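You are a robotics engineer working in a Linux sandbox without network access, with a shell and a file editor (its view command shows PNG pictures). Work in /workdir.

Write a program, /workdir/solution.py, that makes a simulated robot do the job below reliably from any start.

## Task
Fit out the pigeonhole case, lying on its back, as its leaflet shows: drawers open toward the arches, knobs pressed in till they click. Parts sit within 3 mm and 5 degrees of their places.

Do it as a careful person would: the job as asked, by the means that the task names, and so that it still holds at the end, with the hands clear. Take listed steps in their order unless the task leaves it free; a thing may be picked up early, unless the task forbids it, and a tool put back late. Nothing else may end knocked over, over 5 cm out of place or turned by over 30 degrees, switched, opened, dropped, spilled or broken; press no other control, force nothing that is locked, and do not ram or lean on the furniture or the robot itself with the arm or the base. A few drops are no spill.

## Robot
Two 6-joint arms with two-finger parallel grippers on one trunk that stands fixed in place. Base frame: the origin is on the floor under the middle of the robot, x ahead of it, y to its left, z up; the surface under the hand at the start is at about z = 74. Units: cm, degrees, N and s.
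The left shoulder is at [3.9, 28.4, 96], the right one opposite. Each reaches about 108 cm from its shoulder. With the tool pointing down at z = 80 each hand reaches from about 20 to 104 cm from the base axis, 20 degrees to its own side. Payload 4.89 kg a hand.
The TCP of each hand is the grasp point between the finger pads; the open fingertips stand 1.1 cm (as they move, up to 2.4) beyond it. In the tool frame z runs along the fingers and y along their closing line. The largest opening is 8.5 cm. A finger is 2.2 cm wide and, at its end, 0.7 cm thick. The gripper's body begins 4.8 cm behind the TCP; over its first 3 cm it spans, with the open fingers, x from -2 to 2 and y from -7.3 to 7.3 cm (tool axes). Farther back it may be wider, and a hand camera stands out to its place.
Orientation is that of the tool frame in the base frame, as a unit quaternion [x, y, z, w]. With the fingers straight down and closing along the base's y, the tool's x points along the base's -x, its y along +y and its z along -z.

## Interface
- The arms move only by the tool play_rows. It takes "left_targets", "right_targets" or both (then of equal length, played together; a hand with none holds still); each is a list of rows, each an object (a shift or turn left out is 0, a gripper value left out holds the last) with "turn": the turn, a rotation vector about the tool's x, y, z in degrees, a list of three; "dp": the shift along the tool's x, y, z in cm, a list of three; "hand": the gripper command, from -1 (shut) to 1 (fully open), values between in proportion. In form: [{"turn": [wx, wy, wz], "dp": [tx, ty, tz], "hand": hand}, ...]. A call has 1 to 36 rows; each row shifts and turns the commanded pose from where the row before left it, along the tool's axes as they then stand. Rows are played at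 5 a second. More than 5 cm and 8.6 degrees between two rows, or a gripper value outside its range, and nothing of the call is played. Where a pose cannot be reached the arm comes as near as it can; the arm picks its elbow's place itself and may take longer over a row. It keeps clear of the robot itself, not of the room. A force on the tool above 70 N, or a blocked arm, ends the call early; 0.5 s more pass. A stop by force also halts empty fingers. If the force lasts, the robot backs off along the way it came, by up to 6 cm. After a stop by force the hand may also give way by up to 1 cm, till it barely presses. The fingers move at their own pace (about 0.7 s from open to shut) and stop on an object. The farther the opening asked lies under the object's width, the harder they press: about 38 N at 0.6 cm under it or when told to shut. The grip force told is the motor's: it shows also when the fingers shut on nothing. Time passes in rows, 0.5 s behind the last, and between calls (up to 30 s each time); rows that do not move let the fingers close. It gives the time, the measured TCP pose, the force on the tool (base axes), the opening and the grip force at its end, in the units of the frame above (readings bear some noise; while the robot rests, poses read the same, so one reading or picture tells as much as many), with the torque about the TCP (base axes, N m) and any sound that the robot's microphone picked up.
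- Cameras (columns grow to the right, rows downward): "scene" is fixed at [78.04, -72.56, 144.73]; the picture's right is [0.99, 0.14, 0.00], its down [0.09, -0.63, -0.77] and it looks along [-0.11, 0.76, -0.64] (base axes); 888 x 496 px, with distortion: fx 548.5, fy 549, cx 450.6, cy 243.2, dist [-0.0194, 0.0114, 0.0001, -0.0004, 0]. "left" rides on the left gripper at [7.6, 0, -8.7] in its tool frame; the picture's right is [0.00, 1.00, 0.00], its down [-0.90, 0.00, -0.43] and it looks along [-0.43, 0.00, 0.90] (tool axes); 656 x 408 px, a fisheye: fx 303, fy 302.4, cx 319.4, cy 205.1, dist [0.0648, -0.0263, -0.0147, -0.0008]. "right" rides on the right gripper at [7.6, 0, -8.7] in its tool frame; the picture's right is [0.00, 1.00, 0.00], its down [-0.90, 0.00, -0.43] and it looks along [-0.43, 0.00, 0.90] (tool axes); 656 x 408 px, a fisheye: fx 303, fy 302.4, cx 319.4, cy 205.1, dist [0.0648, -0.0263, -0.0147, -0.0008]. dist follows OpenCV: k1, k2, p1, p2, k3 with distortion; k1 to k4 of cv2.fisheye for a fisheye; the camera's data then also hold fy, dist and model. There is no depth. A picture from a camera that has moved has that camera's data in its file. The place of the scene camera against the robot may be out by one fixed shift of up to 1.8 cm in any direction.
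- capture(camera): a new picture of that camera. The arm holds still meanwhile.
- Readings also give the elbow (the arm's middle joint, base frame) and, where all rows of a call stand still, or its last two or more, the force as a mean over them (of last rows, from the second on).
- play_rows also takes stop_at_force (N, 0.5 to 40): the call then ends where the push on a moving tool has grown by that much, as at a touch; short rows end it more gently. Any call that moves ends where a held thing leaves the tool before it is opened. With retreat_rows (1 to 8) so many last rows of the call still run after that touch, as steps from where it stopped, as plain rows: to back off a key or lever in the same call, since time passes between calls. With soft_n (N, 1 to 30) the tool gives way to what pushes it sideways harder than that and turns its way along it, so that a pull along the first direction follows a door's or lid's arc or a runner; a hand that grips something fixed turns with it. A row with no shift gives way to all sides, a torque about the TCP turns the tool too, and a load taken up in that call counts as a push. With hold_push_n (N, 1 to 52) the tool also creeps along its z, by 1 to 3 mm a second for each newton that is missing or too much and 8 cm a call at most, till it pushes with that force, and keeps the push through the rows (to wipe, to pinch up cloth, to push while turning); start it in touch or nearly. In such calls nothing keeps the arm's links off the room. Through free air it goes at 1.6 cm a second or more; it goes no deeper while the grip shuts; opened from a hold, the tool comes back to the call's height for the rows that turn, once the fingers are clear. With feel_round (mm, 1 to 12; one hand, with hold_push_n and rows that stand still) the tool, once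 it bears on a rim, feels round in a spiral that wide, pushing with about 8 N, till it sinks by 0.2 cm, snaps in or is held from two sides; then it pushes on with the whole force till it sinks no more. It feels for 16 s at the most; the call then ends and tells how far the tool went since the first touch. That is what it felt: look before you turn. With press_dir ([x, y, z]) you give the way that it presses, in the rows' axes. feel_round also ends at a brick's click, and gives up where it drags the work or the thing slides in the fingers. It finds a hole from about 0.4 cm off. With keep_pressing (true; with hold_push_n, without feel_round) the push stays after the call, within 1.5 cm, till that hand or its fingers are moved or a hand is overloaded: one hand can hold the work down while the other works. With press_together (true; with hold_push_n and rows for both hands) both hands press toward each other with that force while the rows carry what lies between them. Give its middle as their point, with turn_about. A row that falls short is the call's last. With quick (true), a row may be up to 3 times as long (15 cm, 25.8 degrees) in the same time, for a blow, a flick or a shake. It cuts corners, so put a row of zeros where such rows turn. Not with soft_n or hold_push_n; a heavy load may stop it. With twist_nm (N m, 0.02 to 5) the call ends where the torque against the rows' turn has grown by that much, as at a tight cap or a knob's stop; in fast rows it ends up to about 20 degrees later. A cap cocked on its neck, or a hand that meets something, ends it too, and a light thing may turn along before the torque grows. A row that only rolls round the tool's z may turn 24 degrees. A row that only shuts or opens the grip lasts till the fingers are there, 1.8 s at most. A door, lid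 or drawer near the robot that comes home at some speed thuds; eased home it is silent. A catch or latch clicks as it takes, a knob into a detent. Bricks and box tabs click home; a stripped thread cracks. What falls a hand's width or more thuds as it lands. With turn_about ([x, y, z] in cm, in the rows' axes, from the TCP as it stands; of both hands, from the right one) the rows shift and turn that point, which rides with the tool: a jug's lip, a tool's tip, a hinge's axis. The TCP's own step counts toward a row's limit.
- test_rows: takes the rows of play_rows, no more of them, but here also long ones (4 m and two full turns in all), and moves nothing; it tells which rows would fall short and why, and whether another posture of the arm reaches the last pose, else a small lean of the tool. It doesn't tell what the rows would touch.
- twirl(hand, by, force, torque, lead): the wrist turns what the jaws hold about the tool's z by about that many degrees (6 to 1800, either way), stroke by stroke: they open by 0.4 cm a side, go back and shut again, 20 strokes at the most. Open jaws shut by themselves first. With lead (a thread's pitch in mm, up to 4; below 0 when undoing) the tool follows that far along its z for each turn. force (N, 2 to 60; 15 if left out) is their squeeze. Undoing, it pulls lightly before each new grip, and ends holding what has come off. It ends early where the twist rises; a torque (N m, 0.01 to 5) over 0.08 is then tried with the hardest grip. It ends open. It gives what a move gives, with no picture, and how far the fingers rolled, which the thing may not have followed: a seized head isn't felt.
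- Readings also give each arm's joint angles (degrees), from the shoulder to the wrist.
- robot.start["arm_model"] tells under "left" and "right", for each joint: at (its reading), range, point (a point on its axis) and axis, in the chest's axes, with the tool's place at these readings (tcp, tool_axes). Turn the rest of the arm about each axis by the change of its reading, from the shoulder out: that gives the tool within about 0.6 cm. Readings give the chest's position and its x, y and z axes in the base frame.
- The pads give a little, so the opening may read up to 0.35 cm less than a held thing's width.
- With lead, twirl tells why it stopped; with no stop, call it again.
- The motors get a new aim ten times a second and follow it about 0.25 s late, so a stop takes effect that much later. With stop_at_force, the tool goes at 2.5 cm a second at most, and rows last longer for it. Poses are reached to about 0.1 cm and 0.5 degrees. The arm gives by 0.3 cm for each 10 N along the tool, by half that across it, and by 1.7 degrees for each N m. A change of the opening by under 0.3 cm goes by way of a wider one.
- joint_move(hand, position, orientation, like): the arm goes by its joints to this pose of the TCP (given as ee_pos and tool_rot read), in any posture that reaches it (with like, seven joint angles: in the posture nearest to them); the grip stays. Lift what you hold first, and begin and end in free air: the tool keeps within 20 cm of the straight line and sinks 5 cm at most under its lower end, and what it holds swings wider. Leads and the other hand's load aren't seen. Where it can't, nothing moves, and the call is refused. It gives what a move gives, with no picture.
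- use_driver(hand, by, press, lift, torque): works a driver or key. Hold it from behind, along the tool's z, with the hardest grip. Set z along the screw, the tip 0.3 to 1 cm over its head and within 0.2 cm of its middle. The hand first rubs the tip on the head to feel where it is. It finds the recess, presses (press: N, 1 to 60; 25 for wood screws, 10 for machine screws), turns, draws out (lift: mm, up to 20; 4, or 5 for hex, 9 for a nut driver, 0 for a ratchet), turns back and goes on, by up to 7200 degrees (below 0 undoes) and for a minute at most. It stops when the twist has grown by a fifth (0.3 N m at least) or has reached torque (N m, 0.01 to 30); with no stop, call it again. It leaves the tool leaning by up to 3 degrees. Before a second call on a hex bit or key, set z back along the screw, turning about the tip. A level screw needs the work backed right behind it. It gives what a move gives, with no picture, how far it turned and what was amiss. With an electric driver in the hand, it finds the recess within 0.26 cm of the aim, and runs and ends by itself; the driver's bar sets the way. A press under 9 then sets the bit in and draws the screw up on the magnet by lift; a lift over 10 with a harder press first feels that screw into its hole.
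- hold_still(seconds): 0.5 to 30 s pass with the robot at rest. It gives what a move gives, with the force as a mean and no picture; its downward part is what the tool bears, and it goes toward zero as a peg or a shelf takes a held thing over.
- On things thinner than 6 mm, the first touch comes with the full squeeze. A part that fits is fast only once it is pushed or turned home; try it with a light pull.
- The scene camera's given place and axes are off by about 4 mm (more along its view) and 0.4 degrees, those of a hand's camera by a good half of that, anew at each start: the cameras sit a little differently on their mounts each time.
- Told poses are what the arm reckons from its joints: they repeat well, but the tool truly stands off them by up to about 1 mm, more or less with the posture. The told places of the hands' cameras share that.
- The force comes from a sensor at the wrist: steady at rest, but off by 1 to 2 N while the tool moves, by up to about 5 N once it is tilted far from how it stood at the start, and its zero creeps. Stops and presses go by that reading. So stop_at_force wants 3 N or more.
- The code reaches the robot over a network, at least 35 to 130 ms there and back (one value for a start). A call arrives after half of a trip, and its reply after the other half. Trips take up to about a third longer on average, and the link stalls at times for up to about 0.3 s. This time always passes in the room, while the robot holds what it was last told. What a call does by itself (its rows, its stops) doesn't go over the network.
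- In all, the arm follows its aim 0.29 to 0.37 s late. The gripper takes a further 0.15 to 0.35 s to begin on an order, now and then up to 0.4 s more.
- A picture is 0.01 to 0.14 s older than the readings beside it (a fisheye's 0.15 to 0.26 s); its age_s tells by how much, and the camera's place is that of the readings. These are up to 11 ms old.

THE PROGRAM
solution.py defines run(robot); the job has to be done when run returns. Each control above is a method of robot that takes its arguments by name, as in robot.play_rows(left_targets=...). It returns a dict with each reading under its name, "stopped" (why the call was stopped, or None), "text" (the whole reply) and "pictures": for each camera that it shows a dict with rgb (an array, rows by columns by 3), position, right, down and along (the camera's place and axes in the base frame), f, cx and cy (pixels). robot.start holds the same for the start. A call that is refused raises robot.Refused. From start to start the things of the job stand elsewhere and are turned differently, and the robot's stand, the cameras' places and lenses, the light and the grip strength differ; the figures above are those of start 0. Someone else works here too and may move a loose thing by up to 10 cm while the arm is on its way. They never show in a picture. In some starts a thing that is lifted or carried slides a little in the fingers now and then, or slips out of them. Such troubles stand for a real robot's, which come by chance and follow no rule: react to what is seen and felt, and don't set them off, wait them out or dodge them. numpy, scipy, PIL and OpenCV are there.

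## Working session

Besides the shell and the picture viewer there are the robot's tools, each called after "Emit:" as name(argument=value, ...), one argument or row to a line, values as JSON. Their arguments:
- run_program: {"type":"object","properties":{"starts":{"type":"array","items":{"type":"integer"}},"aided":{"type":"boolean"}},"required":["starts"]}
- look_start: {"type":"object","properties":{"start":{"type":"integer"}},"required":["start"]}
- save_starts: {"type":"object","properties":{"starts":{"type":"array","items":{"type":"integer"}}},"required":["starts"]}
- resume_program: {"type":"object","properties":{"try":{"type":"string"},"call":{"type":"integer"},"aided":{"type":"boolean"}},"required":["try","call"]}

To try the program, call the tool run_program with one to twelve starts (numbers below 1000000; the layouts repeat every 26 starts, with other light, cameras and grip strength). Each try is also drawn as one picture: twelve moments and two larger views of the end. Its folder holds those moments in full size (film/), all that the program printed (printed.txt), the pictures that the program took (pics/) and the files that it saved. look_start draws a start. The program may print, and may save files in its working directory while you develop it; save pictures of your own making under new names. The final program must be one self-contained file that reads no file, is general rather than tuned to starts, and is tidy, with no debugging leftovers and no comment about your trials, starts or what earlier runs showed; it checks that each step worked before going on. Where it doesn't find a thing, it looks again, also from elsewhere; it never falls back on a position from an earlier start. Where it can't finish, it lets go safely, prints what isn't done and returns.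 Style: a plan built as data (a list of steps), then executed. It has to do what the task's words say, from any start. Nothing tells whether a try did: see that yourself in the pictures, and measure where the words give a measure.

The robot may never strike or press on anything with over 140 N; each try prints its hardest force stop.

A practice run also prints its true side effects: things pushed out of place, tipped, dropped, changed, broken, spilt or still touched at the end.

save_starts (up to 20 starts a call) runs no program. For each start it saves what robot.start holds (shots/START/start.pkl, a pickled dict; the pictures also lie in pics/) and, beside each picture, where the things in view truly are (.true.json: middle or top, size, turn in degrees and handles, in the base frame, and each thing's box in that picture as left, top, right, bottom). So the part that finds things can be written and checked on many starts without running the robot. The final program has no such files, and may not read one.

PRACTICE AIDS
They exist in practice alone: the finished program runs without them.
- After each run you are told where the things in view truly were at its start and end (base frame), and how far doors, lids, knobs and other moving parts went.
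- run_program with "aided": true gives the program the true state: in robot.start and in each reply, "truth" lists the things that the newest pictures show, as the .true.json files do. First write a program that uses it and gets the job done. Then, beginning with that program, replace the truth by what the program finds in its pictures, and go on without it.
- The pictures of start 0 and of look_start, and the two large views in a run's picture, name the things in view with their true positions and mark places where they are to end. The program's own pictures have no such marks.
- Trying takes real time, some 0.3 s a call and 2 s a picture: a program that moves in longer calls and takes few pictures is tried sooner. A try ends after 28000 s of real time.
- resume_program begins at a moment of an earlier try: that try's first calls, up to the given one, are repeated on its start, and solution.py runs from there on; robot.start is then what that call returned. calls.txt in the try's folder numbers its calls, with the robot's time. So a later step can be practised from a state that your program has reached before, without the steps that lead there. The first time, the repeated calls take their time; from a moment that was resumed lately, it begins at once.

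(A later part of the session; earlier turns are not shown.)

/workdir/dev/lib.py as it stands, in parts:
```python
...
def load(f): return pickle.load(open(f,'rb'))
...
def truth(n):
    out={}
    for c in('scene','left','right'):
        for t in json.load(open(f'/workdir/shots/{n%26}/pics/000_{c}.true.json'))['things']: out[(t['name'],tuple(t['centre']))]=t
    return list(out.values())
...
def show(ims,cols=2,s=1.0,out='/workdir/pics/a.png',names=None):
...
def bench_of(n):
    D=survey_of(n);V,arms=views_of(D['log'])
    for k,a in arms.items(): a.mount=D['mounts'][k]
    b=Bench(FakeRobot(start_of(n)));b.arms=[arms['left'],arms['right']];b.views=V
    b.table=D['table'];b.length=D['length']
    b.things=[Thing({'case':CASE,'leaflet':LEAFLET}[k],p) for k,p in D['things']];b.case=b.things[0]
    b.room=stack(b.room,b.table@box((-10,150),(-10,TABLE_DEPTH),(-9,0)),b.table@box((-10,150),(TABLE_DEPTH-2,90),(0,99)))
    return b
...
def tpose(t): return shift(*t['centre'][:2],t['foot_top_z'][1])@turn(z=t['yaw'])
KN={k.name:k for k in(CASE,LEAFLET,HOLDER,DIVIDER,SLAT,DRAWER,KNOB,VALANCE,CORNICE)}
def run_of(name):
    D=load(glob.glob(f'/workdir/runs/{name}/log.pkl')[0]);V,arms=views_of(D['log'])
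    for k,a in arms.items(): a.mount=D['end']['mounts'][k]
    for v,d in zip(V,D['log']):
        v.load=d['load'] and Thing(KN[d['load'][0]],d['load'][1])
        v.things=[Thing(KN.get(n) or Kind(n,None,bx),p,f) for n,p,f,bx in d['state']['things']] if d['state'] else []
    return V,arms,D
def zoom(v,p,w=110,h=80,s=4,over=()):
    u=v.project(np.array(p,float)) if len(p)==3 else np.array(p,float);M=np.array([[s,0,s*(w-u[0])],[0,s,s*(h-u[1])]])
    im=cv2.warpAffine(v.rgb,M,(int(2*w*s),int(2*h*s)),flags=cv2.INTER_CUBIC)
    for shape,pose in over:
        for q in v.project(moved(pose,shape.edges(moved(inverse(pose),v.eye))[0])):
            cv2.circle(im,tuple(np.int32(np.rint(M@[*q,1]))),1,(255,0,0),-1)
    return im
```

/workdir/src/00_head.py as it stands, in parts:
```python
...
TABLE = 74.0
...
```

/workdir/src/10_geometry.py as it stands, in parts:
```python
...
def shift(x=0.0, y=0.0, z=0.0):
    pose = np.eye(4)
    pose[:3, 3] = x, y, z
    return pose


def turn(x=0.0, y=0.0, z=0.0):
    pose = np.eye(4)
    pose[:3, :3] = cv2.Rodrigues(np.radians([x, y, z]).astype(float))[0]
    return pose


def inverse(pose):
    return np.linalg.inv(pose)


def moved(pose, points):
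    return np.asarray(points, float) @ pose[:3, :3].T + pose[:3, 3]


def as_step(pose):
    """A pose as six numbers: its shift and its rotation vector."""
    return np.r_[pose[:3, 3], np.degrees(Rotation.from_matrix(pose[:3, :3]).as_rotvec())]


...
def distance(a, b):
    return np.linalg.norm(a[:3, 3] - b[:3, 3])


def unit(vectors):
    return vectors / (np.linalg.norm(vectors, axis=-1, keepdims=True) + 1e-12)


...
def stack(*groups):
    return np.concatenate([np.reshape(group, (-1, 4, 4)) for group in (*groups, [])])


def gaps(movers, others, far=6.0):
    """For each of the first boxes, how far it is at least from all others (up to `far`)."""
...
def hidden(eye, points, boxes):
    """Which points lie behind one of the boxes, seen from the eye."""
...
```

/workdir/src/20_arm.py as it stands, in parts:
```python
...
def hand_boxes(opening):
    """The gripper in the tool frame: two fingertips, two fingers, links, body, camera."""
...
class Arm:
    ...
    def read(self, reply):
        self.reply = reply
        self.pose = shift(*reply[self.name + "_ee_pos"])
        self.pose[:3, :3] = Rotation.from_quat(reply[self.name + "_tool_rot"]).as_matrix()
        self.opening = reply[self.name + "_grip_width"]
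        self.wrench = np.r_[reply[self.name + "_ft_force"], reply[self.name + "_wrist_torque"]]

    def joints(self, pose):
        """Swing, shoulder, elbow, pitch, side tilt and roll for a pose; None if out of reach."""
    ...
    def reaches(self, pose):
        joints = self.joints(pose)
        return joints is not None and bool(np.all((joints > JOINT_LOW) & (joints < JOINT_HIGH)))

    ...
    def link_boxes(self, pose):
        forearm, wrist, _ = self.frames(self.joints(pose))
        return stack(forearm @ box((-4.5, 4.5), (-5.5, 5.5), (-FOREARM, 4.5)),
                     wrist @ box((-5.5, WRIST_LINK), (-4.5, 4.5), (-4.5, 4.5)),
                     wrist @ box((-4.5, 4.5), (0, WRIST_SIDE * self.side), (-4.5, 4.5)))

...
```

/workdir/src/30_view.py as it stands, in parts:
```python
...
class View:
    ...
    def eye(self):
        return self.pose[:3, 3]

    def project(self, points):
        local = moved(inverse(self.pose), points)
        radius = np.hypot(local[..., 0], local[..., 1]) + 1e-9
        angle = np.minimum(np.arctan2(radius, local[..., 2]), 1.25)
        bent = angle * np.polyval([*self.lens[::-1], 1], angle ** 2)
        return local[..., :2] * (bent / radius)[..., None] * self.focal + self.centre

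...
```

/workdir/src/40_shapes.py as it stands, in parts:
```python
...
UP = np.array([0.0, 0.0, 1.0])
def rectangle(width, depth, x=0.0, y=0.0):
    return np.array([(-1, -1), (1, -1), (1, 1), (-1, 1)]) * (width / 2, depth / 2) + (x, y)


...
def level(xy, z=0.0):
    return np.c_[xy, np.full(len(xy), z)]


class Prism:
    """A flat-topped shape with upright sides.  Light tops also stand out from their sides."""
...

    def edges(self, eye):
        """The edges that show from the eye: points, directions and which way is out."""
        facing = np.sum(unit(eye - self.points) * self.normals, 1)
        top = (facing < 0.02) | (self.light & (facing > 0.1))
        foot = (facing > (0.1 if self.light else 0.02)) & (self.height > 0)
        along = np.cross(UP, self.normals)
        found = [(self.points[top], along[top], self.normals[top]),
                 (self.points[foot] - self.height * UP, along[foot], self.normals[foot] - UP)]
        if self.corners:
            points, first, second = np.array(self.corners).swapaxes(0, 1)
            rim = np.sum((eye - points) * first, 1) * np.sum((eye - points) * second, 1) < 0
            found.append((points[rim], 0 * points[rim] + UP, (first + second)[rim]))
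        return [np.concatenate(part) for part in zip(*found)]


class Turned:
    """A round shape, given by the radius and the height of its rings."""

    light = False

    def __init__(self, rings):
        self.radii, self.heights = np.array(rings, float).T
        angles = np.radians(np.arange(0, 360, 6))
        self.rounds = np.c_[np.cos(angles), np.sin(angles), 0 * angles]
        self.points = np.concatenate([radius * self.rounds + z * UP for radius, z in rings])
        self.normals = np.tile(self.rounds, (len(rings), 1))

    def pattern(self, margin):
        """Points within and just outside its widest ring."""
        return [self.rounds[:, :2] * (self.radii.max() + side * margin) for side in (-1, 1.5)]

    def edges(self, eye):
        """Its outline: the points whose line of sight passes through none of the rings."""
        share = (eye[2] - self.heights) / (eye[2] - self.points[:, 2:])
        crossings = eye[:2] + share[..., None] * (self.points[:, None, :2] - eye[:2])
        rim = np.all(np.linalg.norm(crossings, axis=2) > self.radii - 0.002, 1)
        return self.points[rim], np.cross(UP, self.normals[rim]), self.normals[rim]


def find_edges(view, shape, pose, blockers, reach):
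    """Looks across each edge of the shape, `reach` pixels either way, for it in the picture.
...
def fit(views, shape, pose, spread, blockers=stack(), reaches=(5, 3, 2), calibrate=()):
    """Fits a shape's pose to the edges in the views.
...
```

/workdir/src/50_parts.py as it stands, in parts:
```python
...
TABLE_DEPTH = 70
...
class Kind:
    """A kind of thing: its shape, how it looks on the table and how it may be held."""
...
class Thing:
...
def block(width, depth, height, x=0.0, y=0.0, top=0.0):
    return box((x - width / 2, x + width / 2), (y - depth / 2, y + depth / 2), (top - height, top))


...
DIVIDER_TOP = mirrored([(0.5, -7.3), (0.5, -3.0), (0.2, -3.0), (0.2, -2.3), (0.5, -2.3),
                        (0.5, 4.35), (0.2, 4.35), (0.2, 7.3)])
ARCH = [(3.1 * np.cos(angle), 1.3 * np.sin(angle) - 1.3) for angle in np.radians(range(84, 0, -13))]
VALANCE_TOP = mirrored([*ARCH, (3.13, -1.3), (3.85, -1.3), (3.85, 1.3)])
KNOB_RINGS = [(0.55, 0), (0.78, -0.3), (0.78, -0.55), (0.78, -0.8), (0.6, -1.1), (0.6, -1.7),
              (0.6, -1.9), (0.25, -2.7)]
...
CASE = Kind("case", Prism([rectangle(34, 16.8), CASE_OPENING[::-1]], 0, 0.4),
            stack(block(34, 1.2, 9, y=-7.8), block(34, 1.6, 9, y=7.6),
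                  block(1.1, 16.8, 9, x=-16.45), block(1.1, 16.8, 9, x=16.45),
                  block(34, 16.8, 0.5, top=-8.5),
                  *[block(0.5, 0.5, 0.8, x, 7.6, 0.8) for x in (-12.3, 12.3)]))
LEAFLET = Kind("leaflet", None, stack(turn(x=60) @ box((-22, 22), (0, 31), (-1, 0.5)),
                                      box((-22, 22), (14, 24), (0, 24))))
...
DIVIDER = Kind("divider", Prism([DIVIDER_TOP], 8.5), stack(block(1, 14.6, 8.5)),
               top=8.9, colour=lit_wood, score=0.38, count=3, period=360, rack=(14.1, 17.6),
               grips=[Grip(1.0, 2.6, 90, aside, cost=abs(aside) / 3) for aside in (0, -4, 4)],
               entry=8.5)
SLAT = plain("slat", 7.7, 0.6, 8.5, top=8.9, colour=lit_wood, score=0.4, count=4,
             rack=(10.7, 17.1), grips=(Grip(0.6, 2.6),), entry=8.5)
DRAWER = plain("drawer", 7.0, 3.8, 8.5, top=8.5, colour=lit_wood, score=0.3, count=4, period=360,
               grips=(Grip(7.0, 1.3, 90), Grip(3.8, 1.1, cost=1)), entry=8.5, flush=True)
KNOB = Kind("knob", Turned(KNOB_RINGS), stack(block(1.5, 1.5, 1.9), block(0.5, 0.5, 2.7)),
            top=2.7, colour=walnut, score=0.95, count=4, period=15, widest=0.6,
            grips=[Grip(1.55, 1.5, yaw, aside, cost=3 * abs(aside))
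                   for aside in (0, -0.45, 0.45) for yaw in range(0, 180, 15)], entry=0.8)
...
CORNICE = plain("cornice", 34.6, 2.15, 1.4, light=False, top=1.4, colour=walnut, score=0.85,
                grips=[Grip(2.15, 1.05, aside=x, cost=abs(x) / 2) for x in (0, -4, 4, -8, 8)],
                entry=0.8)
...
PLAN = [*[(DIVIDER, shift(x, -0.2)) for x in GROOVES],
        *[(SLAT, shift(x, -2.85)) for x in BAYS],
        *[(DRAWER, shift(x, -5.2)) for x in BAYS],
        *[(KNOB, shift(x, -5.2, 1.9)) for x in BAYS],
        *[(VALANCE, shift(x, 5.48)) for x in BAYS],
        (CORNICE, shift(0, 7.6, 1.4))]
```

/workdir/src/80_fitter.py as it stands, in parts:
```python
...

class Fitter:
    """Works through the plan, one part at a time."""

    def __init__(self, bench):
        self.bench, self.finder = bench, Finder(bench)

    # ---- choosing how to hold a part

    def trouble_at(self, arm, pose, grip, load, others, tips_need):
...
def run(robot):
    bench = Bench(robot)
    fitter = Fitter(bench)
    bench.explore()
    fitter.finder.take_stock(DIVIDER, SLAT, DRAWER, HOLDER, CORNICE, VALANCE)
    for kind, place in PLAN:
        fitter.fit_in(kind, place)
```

View /workdir/pics/a.png

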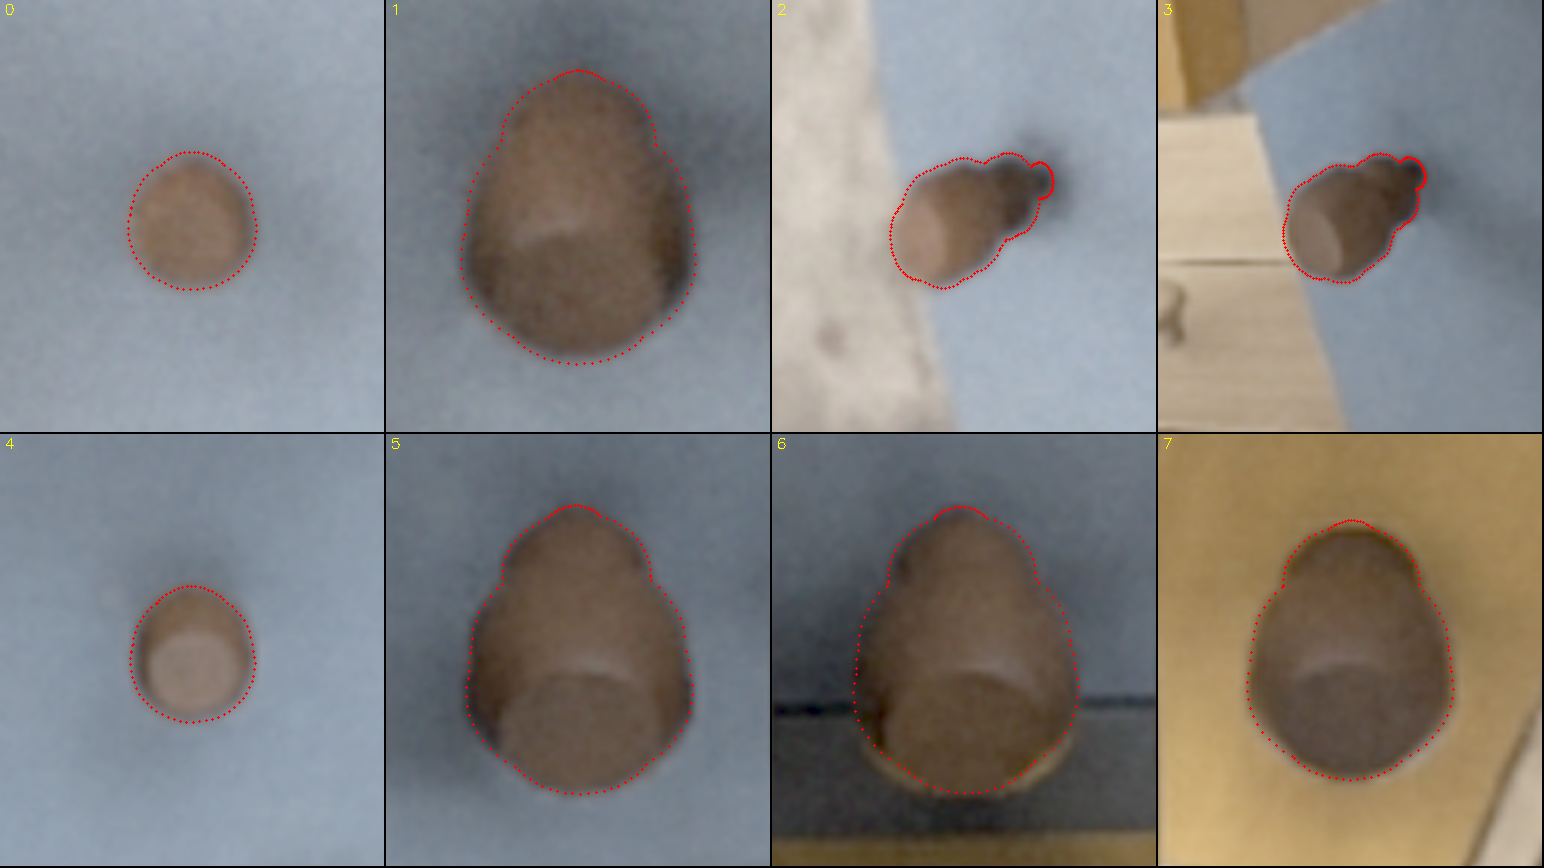

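```bash
cd /workdir && export OMP_NUM_THREADS=1 && python - <<'E'
s=open('src/50_parts.py').read()
a=s.index('KNOB_RINGS = ');b=s.index('\nHOLE = ')
s=s[:a]+'''KNOB_RINGS = [(0.53, 0), (0.8, -0.45), (0.79, -0.75), (0.78, -1.04), (0.65, -1.32), (0.58, -1.8),
              (0.58, -2.0), (0.25, -2.63)]
'''+s[b:]
open('src/50_parts.py','w').write(s)
E
cat > dev/t24.py <<'E'
exec(open('/workdir/dev/lib.py').read())
V,arms,D=run_of('017_start0')
ims=[]
for i in (27,28,31,32):
    v=V[i]
    if v.load: pose=v.hand@v.load.pose
    else:
        ks=[t for t in v.things if t.kind is DIVIDER]
        pose=min(ks,key=lambda t:distance(t.pose,v.hand)).pose
    ims.append(zoom(v,(320,190),70,170,3,[(DIVIDER.shape,pose)]))
show(ims,4)
E
python dev/t24.py
```

```text
(no output)
```

View /workdir/pics/a.png

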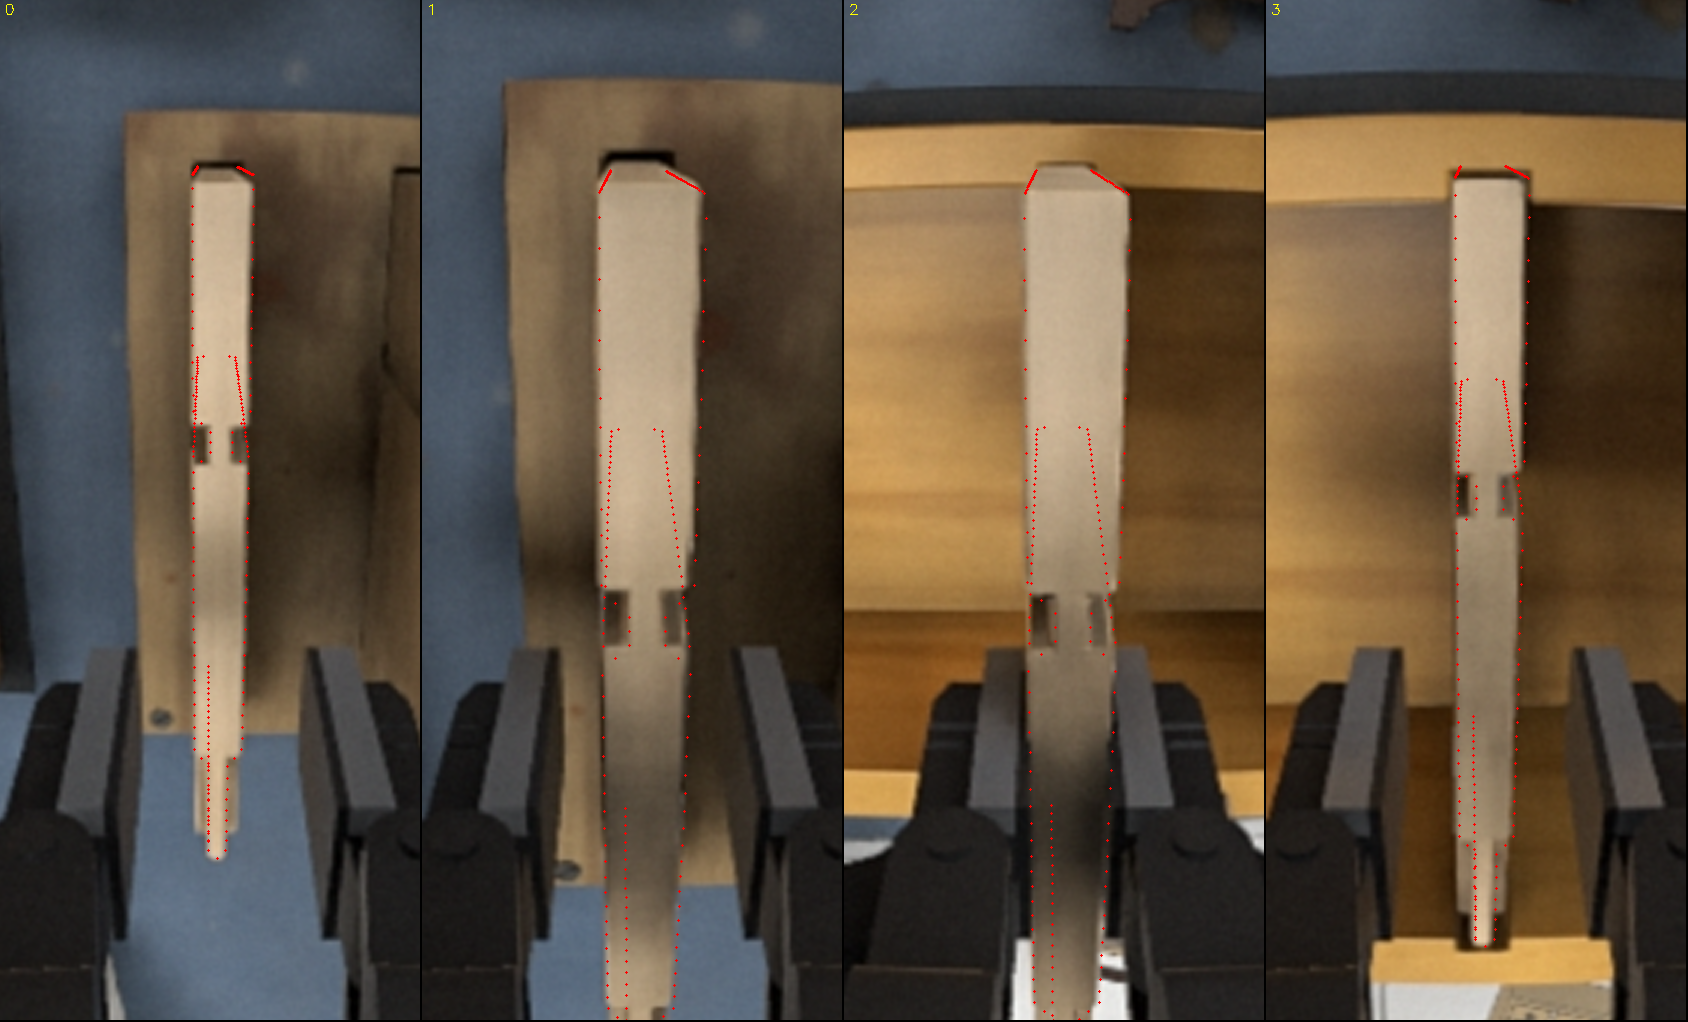

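```bash
cd /workdir && export OMP_NUM_THREADS=1 && python - <<'E'
s=open('src/40_shapes.py').read()
a=s.index('    def edges(self, eye):\n        """The edges that show');b=s.index('class Turned:')
s=s[:a]+'''    def edges(self, eye):
        """The edges that show from the eye: points, directions and which way is out."""
        facing = np.sum(unit(eye - self.points) * self.normals, 1)
        side = facing * self.height / (np.linalg.norm(eye - self.points, axis=1) + self.height)
        top, foot = (side < 0.001) | (self.light & (side > 0.01)), side >= 0.001
        along = np.cross(UP, self.normals)
        lower = [(self.points[foot] - self.height * UP, along[foot], self.normals[foot] - UP)]
        if self.corners:
            points, first, second = np.array(self.corners).swapaxes(0, 1)
            rim = np.sum((eye - points) * first, 1) * np.sum((eye - points) * second, 1) < 0
            lower.append((points[rim], 0 * points[rim] + UP, (first + second)[rim]))
        lower = [np.concatenate(part) for part in zip(*lower)]
        crossings = eye + (lower[0] - eye) * eye[2] / (eye[2] - lower[0][:, 2:])
        free = [cv2.pointPolygonTest(np.float32(self.outlines[0]), (x, y), True) < 0.005
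                for x, y, _ in crossings]
        return [np.concatenate([upper[top], below[free]])
                for upper, below in zip((self.points, along, self.normals), lower)]


'''+s[b:]
open('src/40_shapes.py','w').write(s)
E
cat > dev/t25.py <<'E'
exec(open('/workdir/dev/lib.py').read())
from scipy.optimize import least_squares
# per-edge residuals (cm, outward) of the divider's top, over views
res={}
for run in('017_start0','017_start5','017_start6'):
    V,arms,D=run_of(run)
    for i,v in enumerate(V):
        if i<27 or i>92: continue
        cands=[]
        if v.load and v.load.kind is DIVIDER: continue
        for t in v.things:
            if t.kind is DIVIDER and np.linalg.norm(v.eye-t.pose[:3,3])<19: cands.append(t)
        for t in cands:
            bl=stack(*[o.boxes for o in v.things if o is not t and not(t.fitted and (o.fitted or o.kind is CASE))],v.hand@v.load.boxes if v.load else stack())
            sh=Prism([DIVIDER_TOP],0,0.15)
            pose,sup=fit([v],sh,t.pose,(.15,.15,0,0,0,.5),bl,(5,3,2))
            if sup<.6: continue
            pts,seen,ac,c=find_edges(v,sh,pose,bl,2.5)
            idx=np.array([np.argmin(abs(sh.points-q).sum(1)) for q in pts]);n=sh.normals[idx]
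            px=v.project(moved(pose,pts));g=np.sum((v.project(moved(pose,pts+.01*n))-px)*ac,1)/.01
            r=np.sum((seen-px)*ac,1)/g
            e=moved(inverse(pose),v.eye);face=np.sum(unit(e-pts)*n,1)
            for p,nn,rr,cc,f in zip(pts,n,r,c,face):
                if cc<8: continue
                key=('y',round(p[1],2),int(round(nn[1]))) if abs(nn[1])>.5 else('x',round(abs(p[0]),2),int(p[1]>4.35))
                res.setdefault(key+('side seen' if f>0 else 'silh',),[]).append(rr)
for k in sorted(res): print(k,len(res[k]),'%.3f sd %.3f'%(np.median(res[k]),np.std(res[k])))
E
python dev/t25.py
```

```text
('x', np.float64(0.2), 0, 'side seen') 156 -0.021 sd 0.030
('x', np.float64(0.2), 0, 'silh') 203 -0.026 sd 0.027
('x', np.float64(0.2), 1, 'side seen') 365 -0.012 sd 0.023
('x', np.float64(0.2), 1, 'silh') 465 -0.014 sd 0.024
('x', np.float64(0.5), 0, 'side seen') 1509 -0.019 sd 0.019
('x', np.float64(0.5), 0, 'silh') 4032 -0.015 sd 0.021
('y', np.float64(-7.3), -1, 'side seen') 200 -0.003 sd 0.028
('y', np.float64(-7.3), -1, 'silh') 42 -0.010 sd 0.006
('y', np.float64(-3.0), 1, 'side seen') 20 -0.052 sd 0.034
('y', np.float64(-3.0), 1, 'silh') 70 -0.047 sd 0.052
('y', np.float64(-2.3), -1, 'side seen') 90 0.005 sd 0.049
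('y', np.float64(4.35), 1, 'silh') 48 -0.093 sd 0.048
('y', np.float64(7.3), 1, 'silh') 40 -0.069 sd 0.059
```

```bash
cd /workdir && export OMP_NUM_THREADS=1 && sed -i 's/(0.5, 4.35), (0.2, 4.35)/(0.5, 4.3), (0.2, 4.3)/' src/50_parts.py && cat > dev/t26.py <<'E'
exec(open('/workdir/dev/lib.py').read())
for run in('017_start0','017_start5','017_start6','017_start3'):
    V,arms,D=run_of(run)
    for i,v in enumerate(V):
        if 'pick' in v.tag and v.load and v.load.kind in (DIVIDER,SLAT,DRAWER,KNOB) and (run[-1]=='0' or v.load.kind is DIVIDER):
            k=v.load.kind;P0=v.hand@v.load.pose
            bl=stack(*[t.boxes for t in V[i-1].things if distance(t.pose,P0)>.5])
            P,s=fit(V[i-2:i],k.shape,P0,(.3,.3,0,0,0,2*(k is not KNOB)),bl,(6,4,3,2))
            L=inverse(v.hand)@P
            sp=np.array([0.1,0.03,0.05,0,1,0])
            if k is KNOB: sp=np.array([.1,.1,.05,2,2,0])
            elif k is not SLAT: sp=sp[[1,0,2,4,3,5]]
            o=f'{run[-1]} {k.name} pick {s:.2f} {as_step(inverse(P0)@P)[[0,1,5]]}'
            for w in V[i:i+3]:
                Q,s=fit([w],k.shape,w.hand@L,sp,stack(),(6,4,3,2));d=as_step(inverse(w.hand@L)@Q)
                o+=f' | {s:.2f} {d[sp>0]}'
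            print(o)
E
python dev/t26.py | sed -e 's/\([ [-]\)0\./\1./g' -e 's/  */ /g'
```

```text
0 divider pick .80 [-.02 . -.1 ] | .77 [ .02 .06 -.01 -.47] | .72 [ .02 .05 -.02 -.17] | .78 [ .02 .07 -.02 -.4 ]
0 divider pick .79 [ .03 -.01 .3 ] | .74 [-.04 .02 -.02 -.29] | .73 [-.07 .02 -.02 -.02] | .73 [-.08 .04 -.02 -.24]
0 divider pick .87 [-.01 -.01 .12] | .83 [ .01 .04 -.01 -.31] | .76 [-.01 .04 -.02 -.21] | .77 [-.01 .04 -.02 -.19]
0 slat pick .79 [ . -.01 .17] | .78 [ .01 -. -.01 -.8 ] | .74 [-.04 -. -. -.13] | .90 [-.04 -.01 -. -.19]
0 slat pick .84 [ . -.01 .23] | .75 [ .01 -. -. -.65] | .93 [-.04 -. -. -.25] | .94 [-.03 -. . -.28]
0 slat pick .86 [. .02 .18] | .75 [ .02 -.04 -. -.76] | .99 [-.02 -.04 -.01 -.09] | .96 [-.02 -.04 -. -.08]
0 slat pick .81 [ . -.01 .18] | .78 [ .02 .02 .01 -.26] | .92 [ .02 .02 .01 -.47] | .95 [ .03 .02 . -.35]
0 drawer pick .88 [-.07 . .19] | .93 [ .07 -.02 .02 .25] | .84 [ .06 .03 -.04 -.16] | .80 [ .06 .02 -. -.2 ]
0 drawer pick .79 [-.03 -. -.07] | .94 [ .01 -. . .24] | .72 [ .02 -.01 .02 -.07] | .74 [ .02 -.04 -.02 .12]
0 drawer pick .84 [-.01 . .06] | .84 [ .02 .01 -.01 .26] | .77 [-.01 -.05 . .52] | .71 [-.01 -.03 -.02 .39]
0 drawer pick .77 [-.01 . .01] | .83 [ .01 -. -.04 .07] | .76 [ .01 -.06 -.03 .42] | .82 [ . -.05 -.04 .27]
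0 knob pick .91 [.09 .04 . ] | 1.00 [ .02 -.04 -.01 -.09 -.73] | 1.00 [ .02 -.04 -.01 .05 -1.02] | 1.00 [ .02 -.04 -.01 .09 -1.1 ]
0 knob pick .75 [-.09 -.02 . ] | .96 [ .04 .03 -.03 -.86 .88] | .92 [ .05 .03 -.04 -.96 1.03] | .97 [ .04 .03 -.03 -.94 .67]
5 divider pick .81 [ .06 -. . ] | .78 [-.08 .01 -.01 -.25] | .79 [-.1 .02 -.02 -.2 ] | .79 [-.1 .02 -.02 -.1 ]
5 divider pick .75 [-.07 -. -.27] | .78 [ .06 . -.02 -.26] | .78 [ .04 . -.02 -.2 ] | .72 [ .04 -. -.02 -.17]
5 divider pick .82 [ .04 . -.14] | .79 [-.05 -.03 -.02 -.29] | .89 [-.07 -.04 -.03 -.17] | .87 [-.06 -.04 -.01 -.18]
6 divider pick .75 [ .08 .04 -.28] | .79 [-.04 -.04 -.03 .52] | .68 [-.04 -. -.02 .79] | .71 [-.04 -.01 -.02 .86]
3 divider pick .78 [ .02 -. -.25] | .80 [-.03 .07 -.02 -.42] | .74 [-.02 -.01 -.02 .42] | .69 [-.03 .1 -.02 -.39]
3 divider pick .78 [-.04 . .19] | .76 [-.01 .03 -.02 -.33] | .76 [-.03 .02 -.02 -.04] | .81 [-.03 .02 -.02 -.07]
```

```bash
cd /workdir && cat dev/t18.py; ls dev; cat layouts.txt | head -30 | cut -c1-200
```

```text
exec(open('/workdir/dev/lib.py').read())
def note(*a): print(*a)
K={'grooved divider':DIVIDER,'shelf slat':SLAT,'stamp drawer':DRAWER,'arched valance':VALANCE}
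for n in map(int,sys.argv[1:]):
    b=bench_of(n);b.views=b.views[2:];b.active=b.arms[0];f=Fitter(b);t0=time.time()
    b.survey=lambda:print('survey!');b.look_at=lambda *a,**k:print('look!') or []
    f.finder.take_stock(DIVIDER,SLAT,DRAWER,HOLDER,CORNICE,VALANCE,KNOB);print(n,len(b.things),time.time()-t0)
    for t in truth(n):
        if t['name'] in K:
            d=min([as_step(inverse(tpose(t))@x.pose) for x in b.things if x.kind is K[t['name']]],key=lambda d:np.linalg.norm(d[:3]))
            if np.linalg.norm(d[:3])>.3 or (abs(d[5])>3 and 'slat' not in t['name']): print('  off',t['name'],d)
    for kind,place in PLAN:
        t0=time.time();m=f.choose(f.finder.loose(kind),f.goals(kind,b.case.pose@place))
        print(kind.name[:3],m and (m.arm.name[0],m.grip.width,m.grip.aside,round(np.degrees(np.arcsin(m.hold[2,0])))),f'{time.time()-t0:.1f}',end='; ')
        b.things.remove(m.part if m else f.finder.loose(kind)[0]);b.things.append(Thing(kind,b.case.pose@place,True))
        if m: b.active=m.arm
    print()
base.py
cal0.npy
cal0l.npy
cal0r.npy
collect.py
exp1.py
found0.pkl
found1.pkl
found10.pkl
found11.pkl
found12.pkl
found13.pkl
found14.pkl
found15.pkl
found16.pkl
found17.pkl
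found18.pkl
found19.pkl
found2.pkl
found20.pkl
found21.pkl
found22.pkl
found23.pkl
found24.pkl
found3.pkl
found4.pkl
found5.pkl
found6.pkl
found7.pkl
found8.pkl
found9.pkl
hook.py
lib.py
m1.py
m2.py
mk.sh
mont.py
nt.sh
ortho.py
t1.py
t10.py
t11.py
t12.py
t13.py
t14.py
t15.py
t16.py
t17.py
t18.py
t19.py
t2.py
t20.py
t21.py
t22.py
t23.py
t24.py
t25.py
t26.py
t3.py
t4.py
t5.py
t6.py
t7.py
t8.py
t9.py
start 0 L [61.38, 19.82, 104.76] [0.001, 1.0, 0.0, 0.001] R [59.84, -20.22, 111.81] [0.0, 1.0, 0.0, 0.0] chest [0.0, 0.0, 96.0] names []
     pigeonhole (65,13,-45) {74.3}
     grooved di (42,37,-45) (45,34,-45) (49,30,-45) {74.4}
     shelf slat (80,-9,-45) (83,-6,-45) (86,-3,-45) (89,-0,-45) {74.4}
     stamp draw (29,25,-107) (40,10,38) (34,18,-55) (49,1,127) {74.0}
     arched val (47,14,128) (62,-16,-10) (59,-4,-30) (74,-9,137) {74.0}
start 1 L [63.27, 22.98, 102.99] [0.0, 1.0, 0.0, -0.001] R [64.8, -37.36, 108.82] [0.0, 1.0, 0.0, 0.0] chest [-0.01, 0.0, 96.0] names []
     pigeonhole (72,6,-45) {74.3}
     grooved di (49,30,-45) (52,26,-45) (56,23,-45) {74.4}
     shelf slat (87,-16,-45) (90,-13,-45) (93,-10,-45) (96,-7,-45) {74.4}
     stamp draw (34,12,-36) (43,15,167) (45,4,137) (79,20,-28) {74.0}
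     arched val (61,-15,-9) (57,-1,99) (65,-9,-42) (75,-15,-24) {74.0}
start 2 L [60.49, 43.98, 102.72] [0.0, 1.0, 0.0, 0.0] R [60.13, -13.38, 109.84] [0.0, 1.0, 0.0, 0.0] chest [-0.01, -0.0, 96.0] names []
     pigeonhole (68,24,-45) {74.3}
     grooved di (46,48,-45) (49,44,-45) (52,41,-45) {74.4}
     shelf slat (83,1,-45) (86,4,-45) (89,7,-45) (93,10,-45) {74.4}
     stamp draw (37,36,73) (35,27,-37) (44,29,122) (47,17,7) {74.0}
     arched val (58,4,-4) (69,-5,-46) (64,8,-37) (73,0,-42) {74.0}
start 3 L [62.6, 17.83, 105.94] [0.0, 1.0, 0.0, 0.001] R [65.04, -33.0, 109.34] [0.0, 1.0, 0.0, 0.0] chest [-0.01, 0.01, 96.01] names []
     pigeonhole (68,10,-54) {74.3}
     grooved di (42,30,-45) (45,26,-45) (49,23,-45) {74.4}
     shelf slat (80,-16,-45) (83,-13,-45) (86,-10,-45) (89,-7,-45) {74.4}
     stamp draw (29,18,-94) (36,11,-123) (46,1,33) (51,-10,-13) {74.0}
     arched val (55,-3,132) (64,-23,-126) (61,-10,-46) (70,-19,-54) {74.0}
start 4 L [56.21, 29.18, 105.58] [0.0, 1.0, 0.0, 0.001] R [50.25, -24.78, 111.69] [0.0, 1.0, 0.0, 0.0] chest [-0.0, -0.0, 96.01] names []
     pigeonhole (75,12,154) {74.3}
     grooved di (49,30,-45) (52,26,-45) (56,23,-45) {74.4}
     shelf slat (87,-16,-45) (90,-13,-45) (93,-10,-45) (96,-7,-45) {74.4}
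     stamp draw (38,10,-53) (39,18,140) (54,-8,110) (59,-1,6) {74.0}
     arched val (64,-14,-17) (71,-22,-28) (48,7,42) (76,-17,-28) {74.0}
```

```bash
cd /workdir && export OMP_NUM_THREADS=1 && cat dev/t15.py | head -20; python - <<'E'
import pickle
d=pickle.load(open('/workdir/dev/found4.pkl','rb'));print(type(d),[(x[0]) for x in d] if isinstance(d,list) else d.keys())
E
ls runs/*/survey.pkl | wc -l; ls shots | sort -n | tr '\n' ' '
```

```text
exec(open('/workdir/dev/lib.py').read())
KN={k.name:k for k in(CASE,LEAFLET,HOLDER,DIVIDER,SLAT,DRAWER,KNOB,VALANCE,CORNICE)}
K={'grooved divider':DIVIDER,'shelf slat':SLAT,'stamp drawer':DRAWER,'arched valance':VALANCE}
def world(n):
    b=bench_of(n);b.things=[];b.unknown=stack();r=0;b.active=b.arms[0]
    for k,p in load(f'/workdir/dev/found{n}.pkl'):
        if k=='rack': kind=Kind('rack',None,stack(block(*(DIVIDER,SLAT)[r].rack,1.9,top=-7)));r+=1
        else: kind=KN[k]
        if kind is DRAWER: p=min([tpose(t) for t in truth(n) if 'drawer' in t['name']],key=lambda q:distance(p,q))
        b.things.append(Thing(kind,p))
    b.case=b.things[0];return b
LEANS=(0,10,-10,20,-20,30,-30,40,-40,50,-50)
def room(b,arm,pose,grip,obst):
    if not arm.reaches(pose) or not arm.reaches(shift(z=3)@pose): return -1
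    hand=stack(pose@hand_boxes(round(grip.opening,1)),pose@hand_boxes(round(grip.width,1))[:2])
    return min(gaps(hand,obst).min(),gaps(arm.link_boxes(pose),obst).min()-1.5)
if __name__=='__main__':
  for n in map(int,sys.argv[1:]):
    b=world(n);txt=[]
    for kind,slots in PLAN:
<class 'list'> ['case', 'leaflet', 'divider', 'divider', 'divider', 'rack', 'slat', 'slat', 'slat', 'slat', 'rack', 'drawer', 'drawer', 'drawer', 'drawer', 'knob holder', 'cornice', 'valance', 'valance', 'valance', 'valance', 'knob', 'knob', 'knob']
28
0 1 2 3 4 5 6 7 8 9 10 11 12 13 14 15 16 17 18 19 20 21 22 23 24 25 
```

```bash
cd /workdir && export OMP_NUM_THREADS=1 && cp src/80_fitter.py dev/old_fitter.py && cat > src/75_planner.py <<'E'
# --------------------------------------------------------- choosing how to hold a part

CARRY = TABLE + 13.0
LEANS = (0, 10, -10, 20, -20, 30, -30, 40, -40, 50, -50)


@dataclass
class Move:
    """A way to take a part from where it is to a goal."""
    arm: Arm
    part: Thing
    grip: Grip
    hold: np.ndarray
    goal: np.ndarray
    cost: float


def lifted(pose, opening, load=stack()):
    """The pose straight above at which hand and load pass over all that is on the table."""
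    boxes = pose @ stack(hand_boxes(round(opening, 1)), load)
    lowest = (boxes[:, 2, 3] - abs(boxes[:, 2, :3]).sum(1)).min()
    return shift(z=max(0.0, CARRY - lowest)) @ pose


def shortfall(room, wanted):
    return np.inf if room < 0.12 else 6 * max(0.0, 1 - room / wanted) ** 2


class Planner:
    """Weighs the arms, grips and leans by how much room and reach they leave."""

    def __init__(self, bench):
        self.bench = bench
        self.shunned = []       # moves that have gone wrong

    def awkwardness(self, arm, pose, grip, load, others, tips_need):
        """How awkward it is for the hand to stand at this pose, and to rise from it."""
        if not (arm.reaches(pose) and arm.reaches(top := lifted(pose, grip.opening, load))):
            return np.inf
        hand = pose @ stack(hand_boxes(round(grip.width, 1))[:2], hand_boxes(round(grip.opening, 1)))
        around = stack(others, self.bench.room)
        return (shortfall(gaps(hand[:6], others).min(), tips_need)
                + shortfall(gaps(hand[6:], around).min(), 1.0)
                + shortfall(gaps(arm.link_boxes(pose), around).min() - 1.5, 2.0)
                + max(0, 30 - arm.joints(top)[2]) / 15)

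    def choose(self, parts, goals, flush, least=np.inf):
        """The least awkward way to take one of the parts to one of the goals, or None."""
        bench, kind, best = self.bench, parts[0].kind, None
        options = [(grip.cost + abs(lean) / 10 + 0.3 * (arm is not bench.active), arm, grip, flip, lean)
                   for arm in bench.arms for grip in kind.grips for flip in (0, 180) for lean in LEANS]
        around = [bench.boxes(part) for part in parts]
        for cost, arm, grip, flip, lean in sorted(options, key=lambda option: option[0]):
            hold = grip.hold(flip, lean)
            load, proud = inverse(hold) @ kind.boxes, shift(z=(grip.depth + 0.25) * flush)
            for part, others in zip(parts, around):
                if cost >= least:
                    return best
                pose = part.pose @ hold
                total = cost + self.awkwardness(arm, pose, grip, load, others, 0.7)
                if total < least:
                    eye = (pose @ arm.mount)[:3, 3]
                    total += 3 * hidden(eye, moved(part.pose, kind.shape.points[::5]), others).mean()
                    total += 2 * sum(move.arm is arm and np.allclose(move.hold, hold)
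                                     for move in self.shunned)
                for goal in goals if total < least else ():
                    both = total + self.awkwardness(arm, proud @ goal @ hold, grip, load, others, 0.2)
                    if both < least:
                        least, best = both, Move(arm, part, grip, hold, goal, both)
        return best

    def free_spots(self, kind, near, *without):
        """Poses in which a part has room on the table, those near a point first."""
        bench = self.bench
        others = stack(bench.boxes(*without), bench.case.pose @ block(40, 23, 9))
        spots = [bench.table @ shift(x, y, kind.height) @ turn(z=yaw)
                 for x in range(8, bench.length - 8, 5) for y in range(8, 50, 5)
                 for yaw in range(0, 360, 45)]
        for spot in sorted(spots, key=lambda spot: np.linalg.norm(spot[:2, 3] - near[:2])):
            corners = moved(inverse(bench.table) @ spot, kind.shape.points)[:, :2]
            if (np.all((corners > 4) & (corners < (bench.length - 4, TABLE_DEPTH - 8)))
                    and gaps(spot @ kind.boxes, others).min() > 2.5):
                yield spot

    def plan(self, parts, home):
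        """A move straight to the part's home, or else to a spot from where it gets there."""
        kind = parts[0].kind
        goals = [home @ turn(z=yaw) for yaw in range(0, 360, max(kind.period, 45))]
        direct = self.choose(parts, goals, kind.flush)
        if direct and (direct.cost < 6 or kind.rack):
            return direct, True
        least, best = direct.cost - 2 if direct else np.inf, None
        for spot in itertools.islice(self.free_spots(kind, np.array([55, 0]), *parts), 0, 400, 3):
            first = self.choose(parts, [spot], False, least)
            second = first and self.choose([Thing(kind, spot)], goals, kind.flush, least - first.cost)
            if second:
                least, best = first.cost + second.cost - 0.5, first
        return (best, False) if best else (direct, True)


E
python - <<'E'
s=open('/workdir/src/50_parts.py').read()
s=s.replace("for x in (0, -4, 4, -8, 8)],","for x in (0, -4, 4, -8, 8, -14, 14)],")
open('/workdir/src/50_parts.py','w').write(s)
s=open('/workdir/src/80_fitter.py').read()
a=s.index('CARRY = ');b=s.index('class Fitter')
s=s[:a]+s[b:]
open('/workdir/src/80_fitter.py','w').write(s)
E
cat > dev/t27.py <<'E'
exec(open('/workdir/dev/lib.py').read())
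def world(n):
    b=bench_of(n);b.things=[];b.unknown=stack();r=0;b.active=b.arms[0]
    for k,p in load(f'/workdir/dev/found{n}.pkl'):
        if k=='rack': kind=Kind('rack',None,stack(block(*(DIVIDER,SLAT)[r].rack,1.9,top=-7)));r+=1
        else: kind=KN[k]
        if kind is DRAWER: p=min([tpose(t) for t in truth(n) if 'drawer' in t['name']],key=lambda q:distance(p,q))
        b.things.append(Thing(kind,p))
    b.case=b.things[0];return b
if __name__=='__main__':
  for n in map(int,sys.argv[1:]):
    b=world(n);P=Planner(b);o=f'{n}:';last=None;T=time.time()
    for kind,place in PLAN:
        if kind is not last: o+=' '+kind.name[:3].upper();last=kind
        for leg in range(3):
            parts=[t for t in b.things if t.kind is kind and not t.fitted]
            if not parts: o+=' none';break
            m,home=P.plan(parts,b.case.pose@place)
            if not m: o+=' FAIL';b.things.remove(parts[0]);b.things.append(Thing(kind,b.case.pose@place,True));break
            lean=round(np.degrees(np.arcsin(m.hold[2,0])))
            o+=' '+m.arm.name[0]+(f'{lean}' if lean else '')+(f'a{m.grip.aside}' if m.grip.aside else '')+(f'w{m.grip.width}' if m.grip.width!=kind.grips[0].width else '')+(f'({m.cost:.0f})' if m.cost>2.5 else '')+('' if home else '>')
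            b.things.remove(m.part);b.things.append(Thing(kind,m.goal,home));b.active=m.arm
            if home: break
    print(o,f'{time.time()-T:.0f}s',flush=True)
E
(python dev/t27.py $(seq 0 2 24) > /tmp/a.txt 2>&1 &  python dev/t27.py $(seq 1 2 23) > /tmp/b.txt 2>&1; wait); cat /tmp/a.txt /tmp/b.txt | sort -n
```

```text
                ~~~~~~~~~~~~~~~~^^^^^^^^^^^^^^^^^^^^^^^^^^^^^^^^^^^^^^^^^^^^^^^^^^^^^^^^^^^^^
                ~~~~~~~~~~~~~~~~^^^^^^^^^^^^^^^^^^^^^^^^^^^^^^^^^^^^^^^^^^^^^^^^^^^^^^^^^^^^^
             ~~~~~^^^^^^^^^^^^^^^^^^^^^^^^
             ~~~~~^^^^^^^^^^^^^^^^^^^^^^^^
           ~~~~~~^^^^^^^^^^^^^^^^^^^^^^^^^
           ~~~~~~^^^^^^^^^^^^^^^^^^^^^^^^^
    for spot in itertools.islice(self.free_spots(kind, np.array([55, 0]), *parts), 0, 400, 3):
    for spot in itertools.islice(self.free_spots(kind, np.array([55, 0]), *parts), 0, 400, 3):
    for x in range(8, bench.length - 8, 5) for y in range(8, 50, 5)
    for x in range(8, bench.length - 8, 5) for y in range(8, 50, 5)
    m,home=P.plan(parts,b.case.pose@place)
    m,home=P.plan(parts,b.case.pose@place)
  File "/workdir/dev/t27.py", line 18, in <module>
  File "/workdir/dev/t27.py", line 18, in <module>
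  File "/workdir/src/75_planner.py", line 77, in free_spots
  File "/workdir/src/75_planner.py", line 77, in free_spots
  File "/workdir/src/75_planner.py", line 93, in plan
  File "/workdir/src/75_planner.py", line 93, in plan
0: DIV l l l SLA r r r l-10 DRA l l l l KNO l l r-10 r-30(3) VAL rw7.7 r l-10w7.7 r20a3.3w2.6(4) COR r 0s
Traceback (most recent call last):
Traceback (most recent call last):
TypeError: 'numpy.float64' object cannot be interpreted as an integer
TypeError: 'numpy.float64' object cannot be interpreted as an integer
```

```bash
cd /workdir && export OMP_NUM_THREADS=1 && sed -i 's/for x in range(8, bench.length - 8, 5)/for x in np.arange(8, bench.length - 8, 5)/' src/75_planner.py && (python dev/t27.py $(seq 0 2 24) > /tmp/a.txt 2>&1 &  python dev/t27.py $(seq 1 2 23) > /tmp/b.txt 2>&1; wait); cat /tmp/a.txt /tmp/b.txt | sort -n
```

```text
0: DIV l l l SLA r r r l-10 DRA l l l l KNO l l r-10 r-30(3) VAL rw7.7 r l-10w7.7 r20a3.3w2.6(4) COR r 0s
1: DIV l l l SLA r r-10 r20(4) l40(4)> r DRA r r r l KNO l r r r-30(4) VAL rw7.7 r rw7.7 r-10w7.7 COR r-10 1s
2: DIV l l l SLA l l-10 l-10 l10 DRA l l l l KNO l l l(4) l-10a-0.45(4) VAL lw7.7 l l10 l-10w7.7 COR r-40(5)> l 5s
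3: DIV l l l SLA r r r r-10 DRA r r r r KNO r r r r20 VAL rw7.7 r r ra-3.3w2.6 COR r 0s
4: DIV l l l SLA l-30(10) r-20(4) r-20(5) l40(4)> l DRA l l l l KNO l r-10 r-40(4) none VAL rw7.7 r r rw7.7 COR r-30(3) 1s
5: DIV l l l SLA r r r r-10 DRA r r r r KNO r r r r-30(3) VAL lw7.7 l-10w7.7 l10w7.7 l10a3.3w2.6(4) COR r 0s
6: DIV r r r SLA r r r r DRA r r r r KNO r r r r-10 VAL rw7.7 r r rw7.7(3) COR r 0s
7: DIV l r r SLA r r r r DRA r r r r KNO r ra0.45 r20a-0.45(4) ra0.45(6) VAL lw7.7 r r20 rw7.7(5) COR r 2s
8: DIV l l la4 SLA l-10 l10 l10 l-20(3) DRA l l l l KNO l l l l VAL lw7.7 l l lw7.7 COR r50(6) 0s
9: DIV l l l SLA r r-10 l10 l-20(3) DRA l l lw3.8 l KNO l l l r VAL lw7.7 l lw7.7 FAIL COR r-10> l 3s
10: DIV l l r SLA r r r r DRA r r r r KNO r r r r10 VAL rw7.7 l r10 r-10w7.7 COR r 0s
11: DIV l l l SLA r r r r-20(3) DRA r r r r KNO r r r r VAL lw7.7 l l l-10a-3.3w2.6 COR r-20(3)> l 1s
12: DIV l l l SLA r r r-20(4) l30(7) DRA l l l l KNO l r r-10a-0.45(3) l-30a-0.45(13) VAL lw7.7 l rw7.7 r-10w7.7 COR r-40(4) 36s
13: DIV l r r SLA r r r r DRA r r r r KNO r l-10 l-10 r10a0.45(3) VAL lw7.7 r r rw7.7 COR r 1s
14: DIV l l l SLA r r10 r-20(4) l40(4)> l DRA l l l l KNO r r r-10 l10(3) VAL lw7.7 r r-10w7.7 r-30w7.7(3)> lw7.7 COR r10 3s
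15: DIV l l l SLA r r r r-20(3) DRA r r r r KNO r r r r-40(5) VAL rw7.7 r r-10w7.7 r-30a-3.3w2.6(5) COR FAIL 5s
16: DIV l l la-4 SLA l-10 l-10 l-10 l-20(3) DRA l l l l KNO l l l l-30(3) VAL lw7.7 l l l-10w7.7 COR r-20(3) 1s
17: DIV l l l SLA r r r-10 l-10 DRA l l l l KNO l l r l-20 VAL lw7.7 l l rw7.7 COR r50a-4(8) 2s
18: DIV l l l SLA r r r r DRA l l l l KNO l r-10 ra-0.45(3) r-30(3) VAL rw7.7 r r ra3.3w2.6 COR r 1s
19: DIV l l l SLA r r r r-10 DRA r r r r KNO r r r r-10 VAL rw7.7 r r r-10w7.7 COR r30(3) 0s
20: DIV l l l SLA l-10 l-10 l-10 l-20(3) DRA l l l l KNO l l l l VAL lw7.7 l rw7.7 rw7.7 COR r10 0s
21: DIV l l l SLA l-10 l10 l10 l-20(3) DRA l l l l KNO l l l l10 VAL lw7.7 l lw7.7 lw7.7 COR FAIL 3s
22: DIV l l l SLA r r r r-20(3) DRA r r r r KNO r r r-10 none VAL lw7.7 l l10 r-10a-3.3w2.6(4) COR r> l 1s
23: DIV l l l SLA r r r-10 l30(7) DRA l l l l KNO l r20(3) r20(3) r50a-0.45(7) VAL rw7.7 r rw7.7 r-10w7.7 COR r-30(4) 19s
24: DIV l l l SLA r r r r-10 DRA r r r r KNO r r-20 r30(4) r-40(4) VAL rw7.7 r r rw7.7 COR r 1s
```

```bash
cd /workdir && export OMP_NUM_THREADS=1 && cat > dev/t28.py <<'E'
src=open('/workdir/dev/t27.py').read();exec(src[:src.index('if __name__')])
ims=[]
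for n in map(int,sys.argv[1:]):
    b=world(n);s=4;im=np.full((130*s,150*s,3),255,np.uint8)
    px=lambda p:np.int32(np.rint(np.c_[(85-p[:,1])*s,(130-p[:,0])*s]))
    cv2.polylines(im,[px(moved(b.table,level(rectangle(b.length,70,b.length/2,35))))],True,(0,0,200),1)
    for t in b.things:
        for B in t.boxes[:1] if t.kind is LEAFLET else t.boxes:
            c=moved(B,np.array(list(itertools.product((-1,1),repeat=3))));h=cv2.convexHull(px(c))
            cv2.polylines(im,[h],True,{'knob':(255,0,0),'valance':(0,150,0),'cornice':(200,0,200)}.get(t.kind.name,(60,60,60)),1)
    for a in b.arms: cv2.circle(im,tuple(px(a.base[None])[0]),90*s,(255,160,0),1);cv2.circle(im,tuple(px(a.base[None])[0]),105*s,(255,220,150),1)
    ims.append(im)
show(ims,3,names=sys.argv[1:])
E
python dev/t28.py 9 15 21 4 8 17 12 23 14
```

```text
(no output)
```

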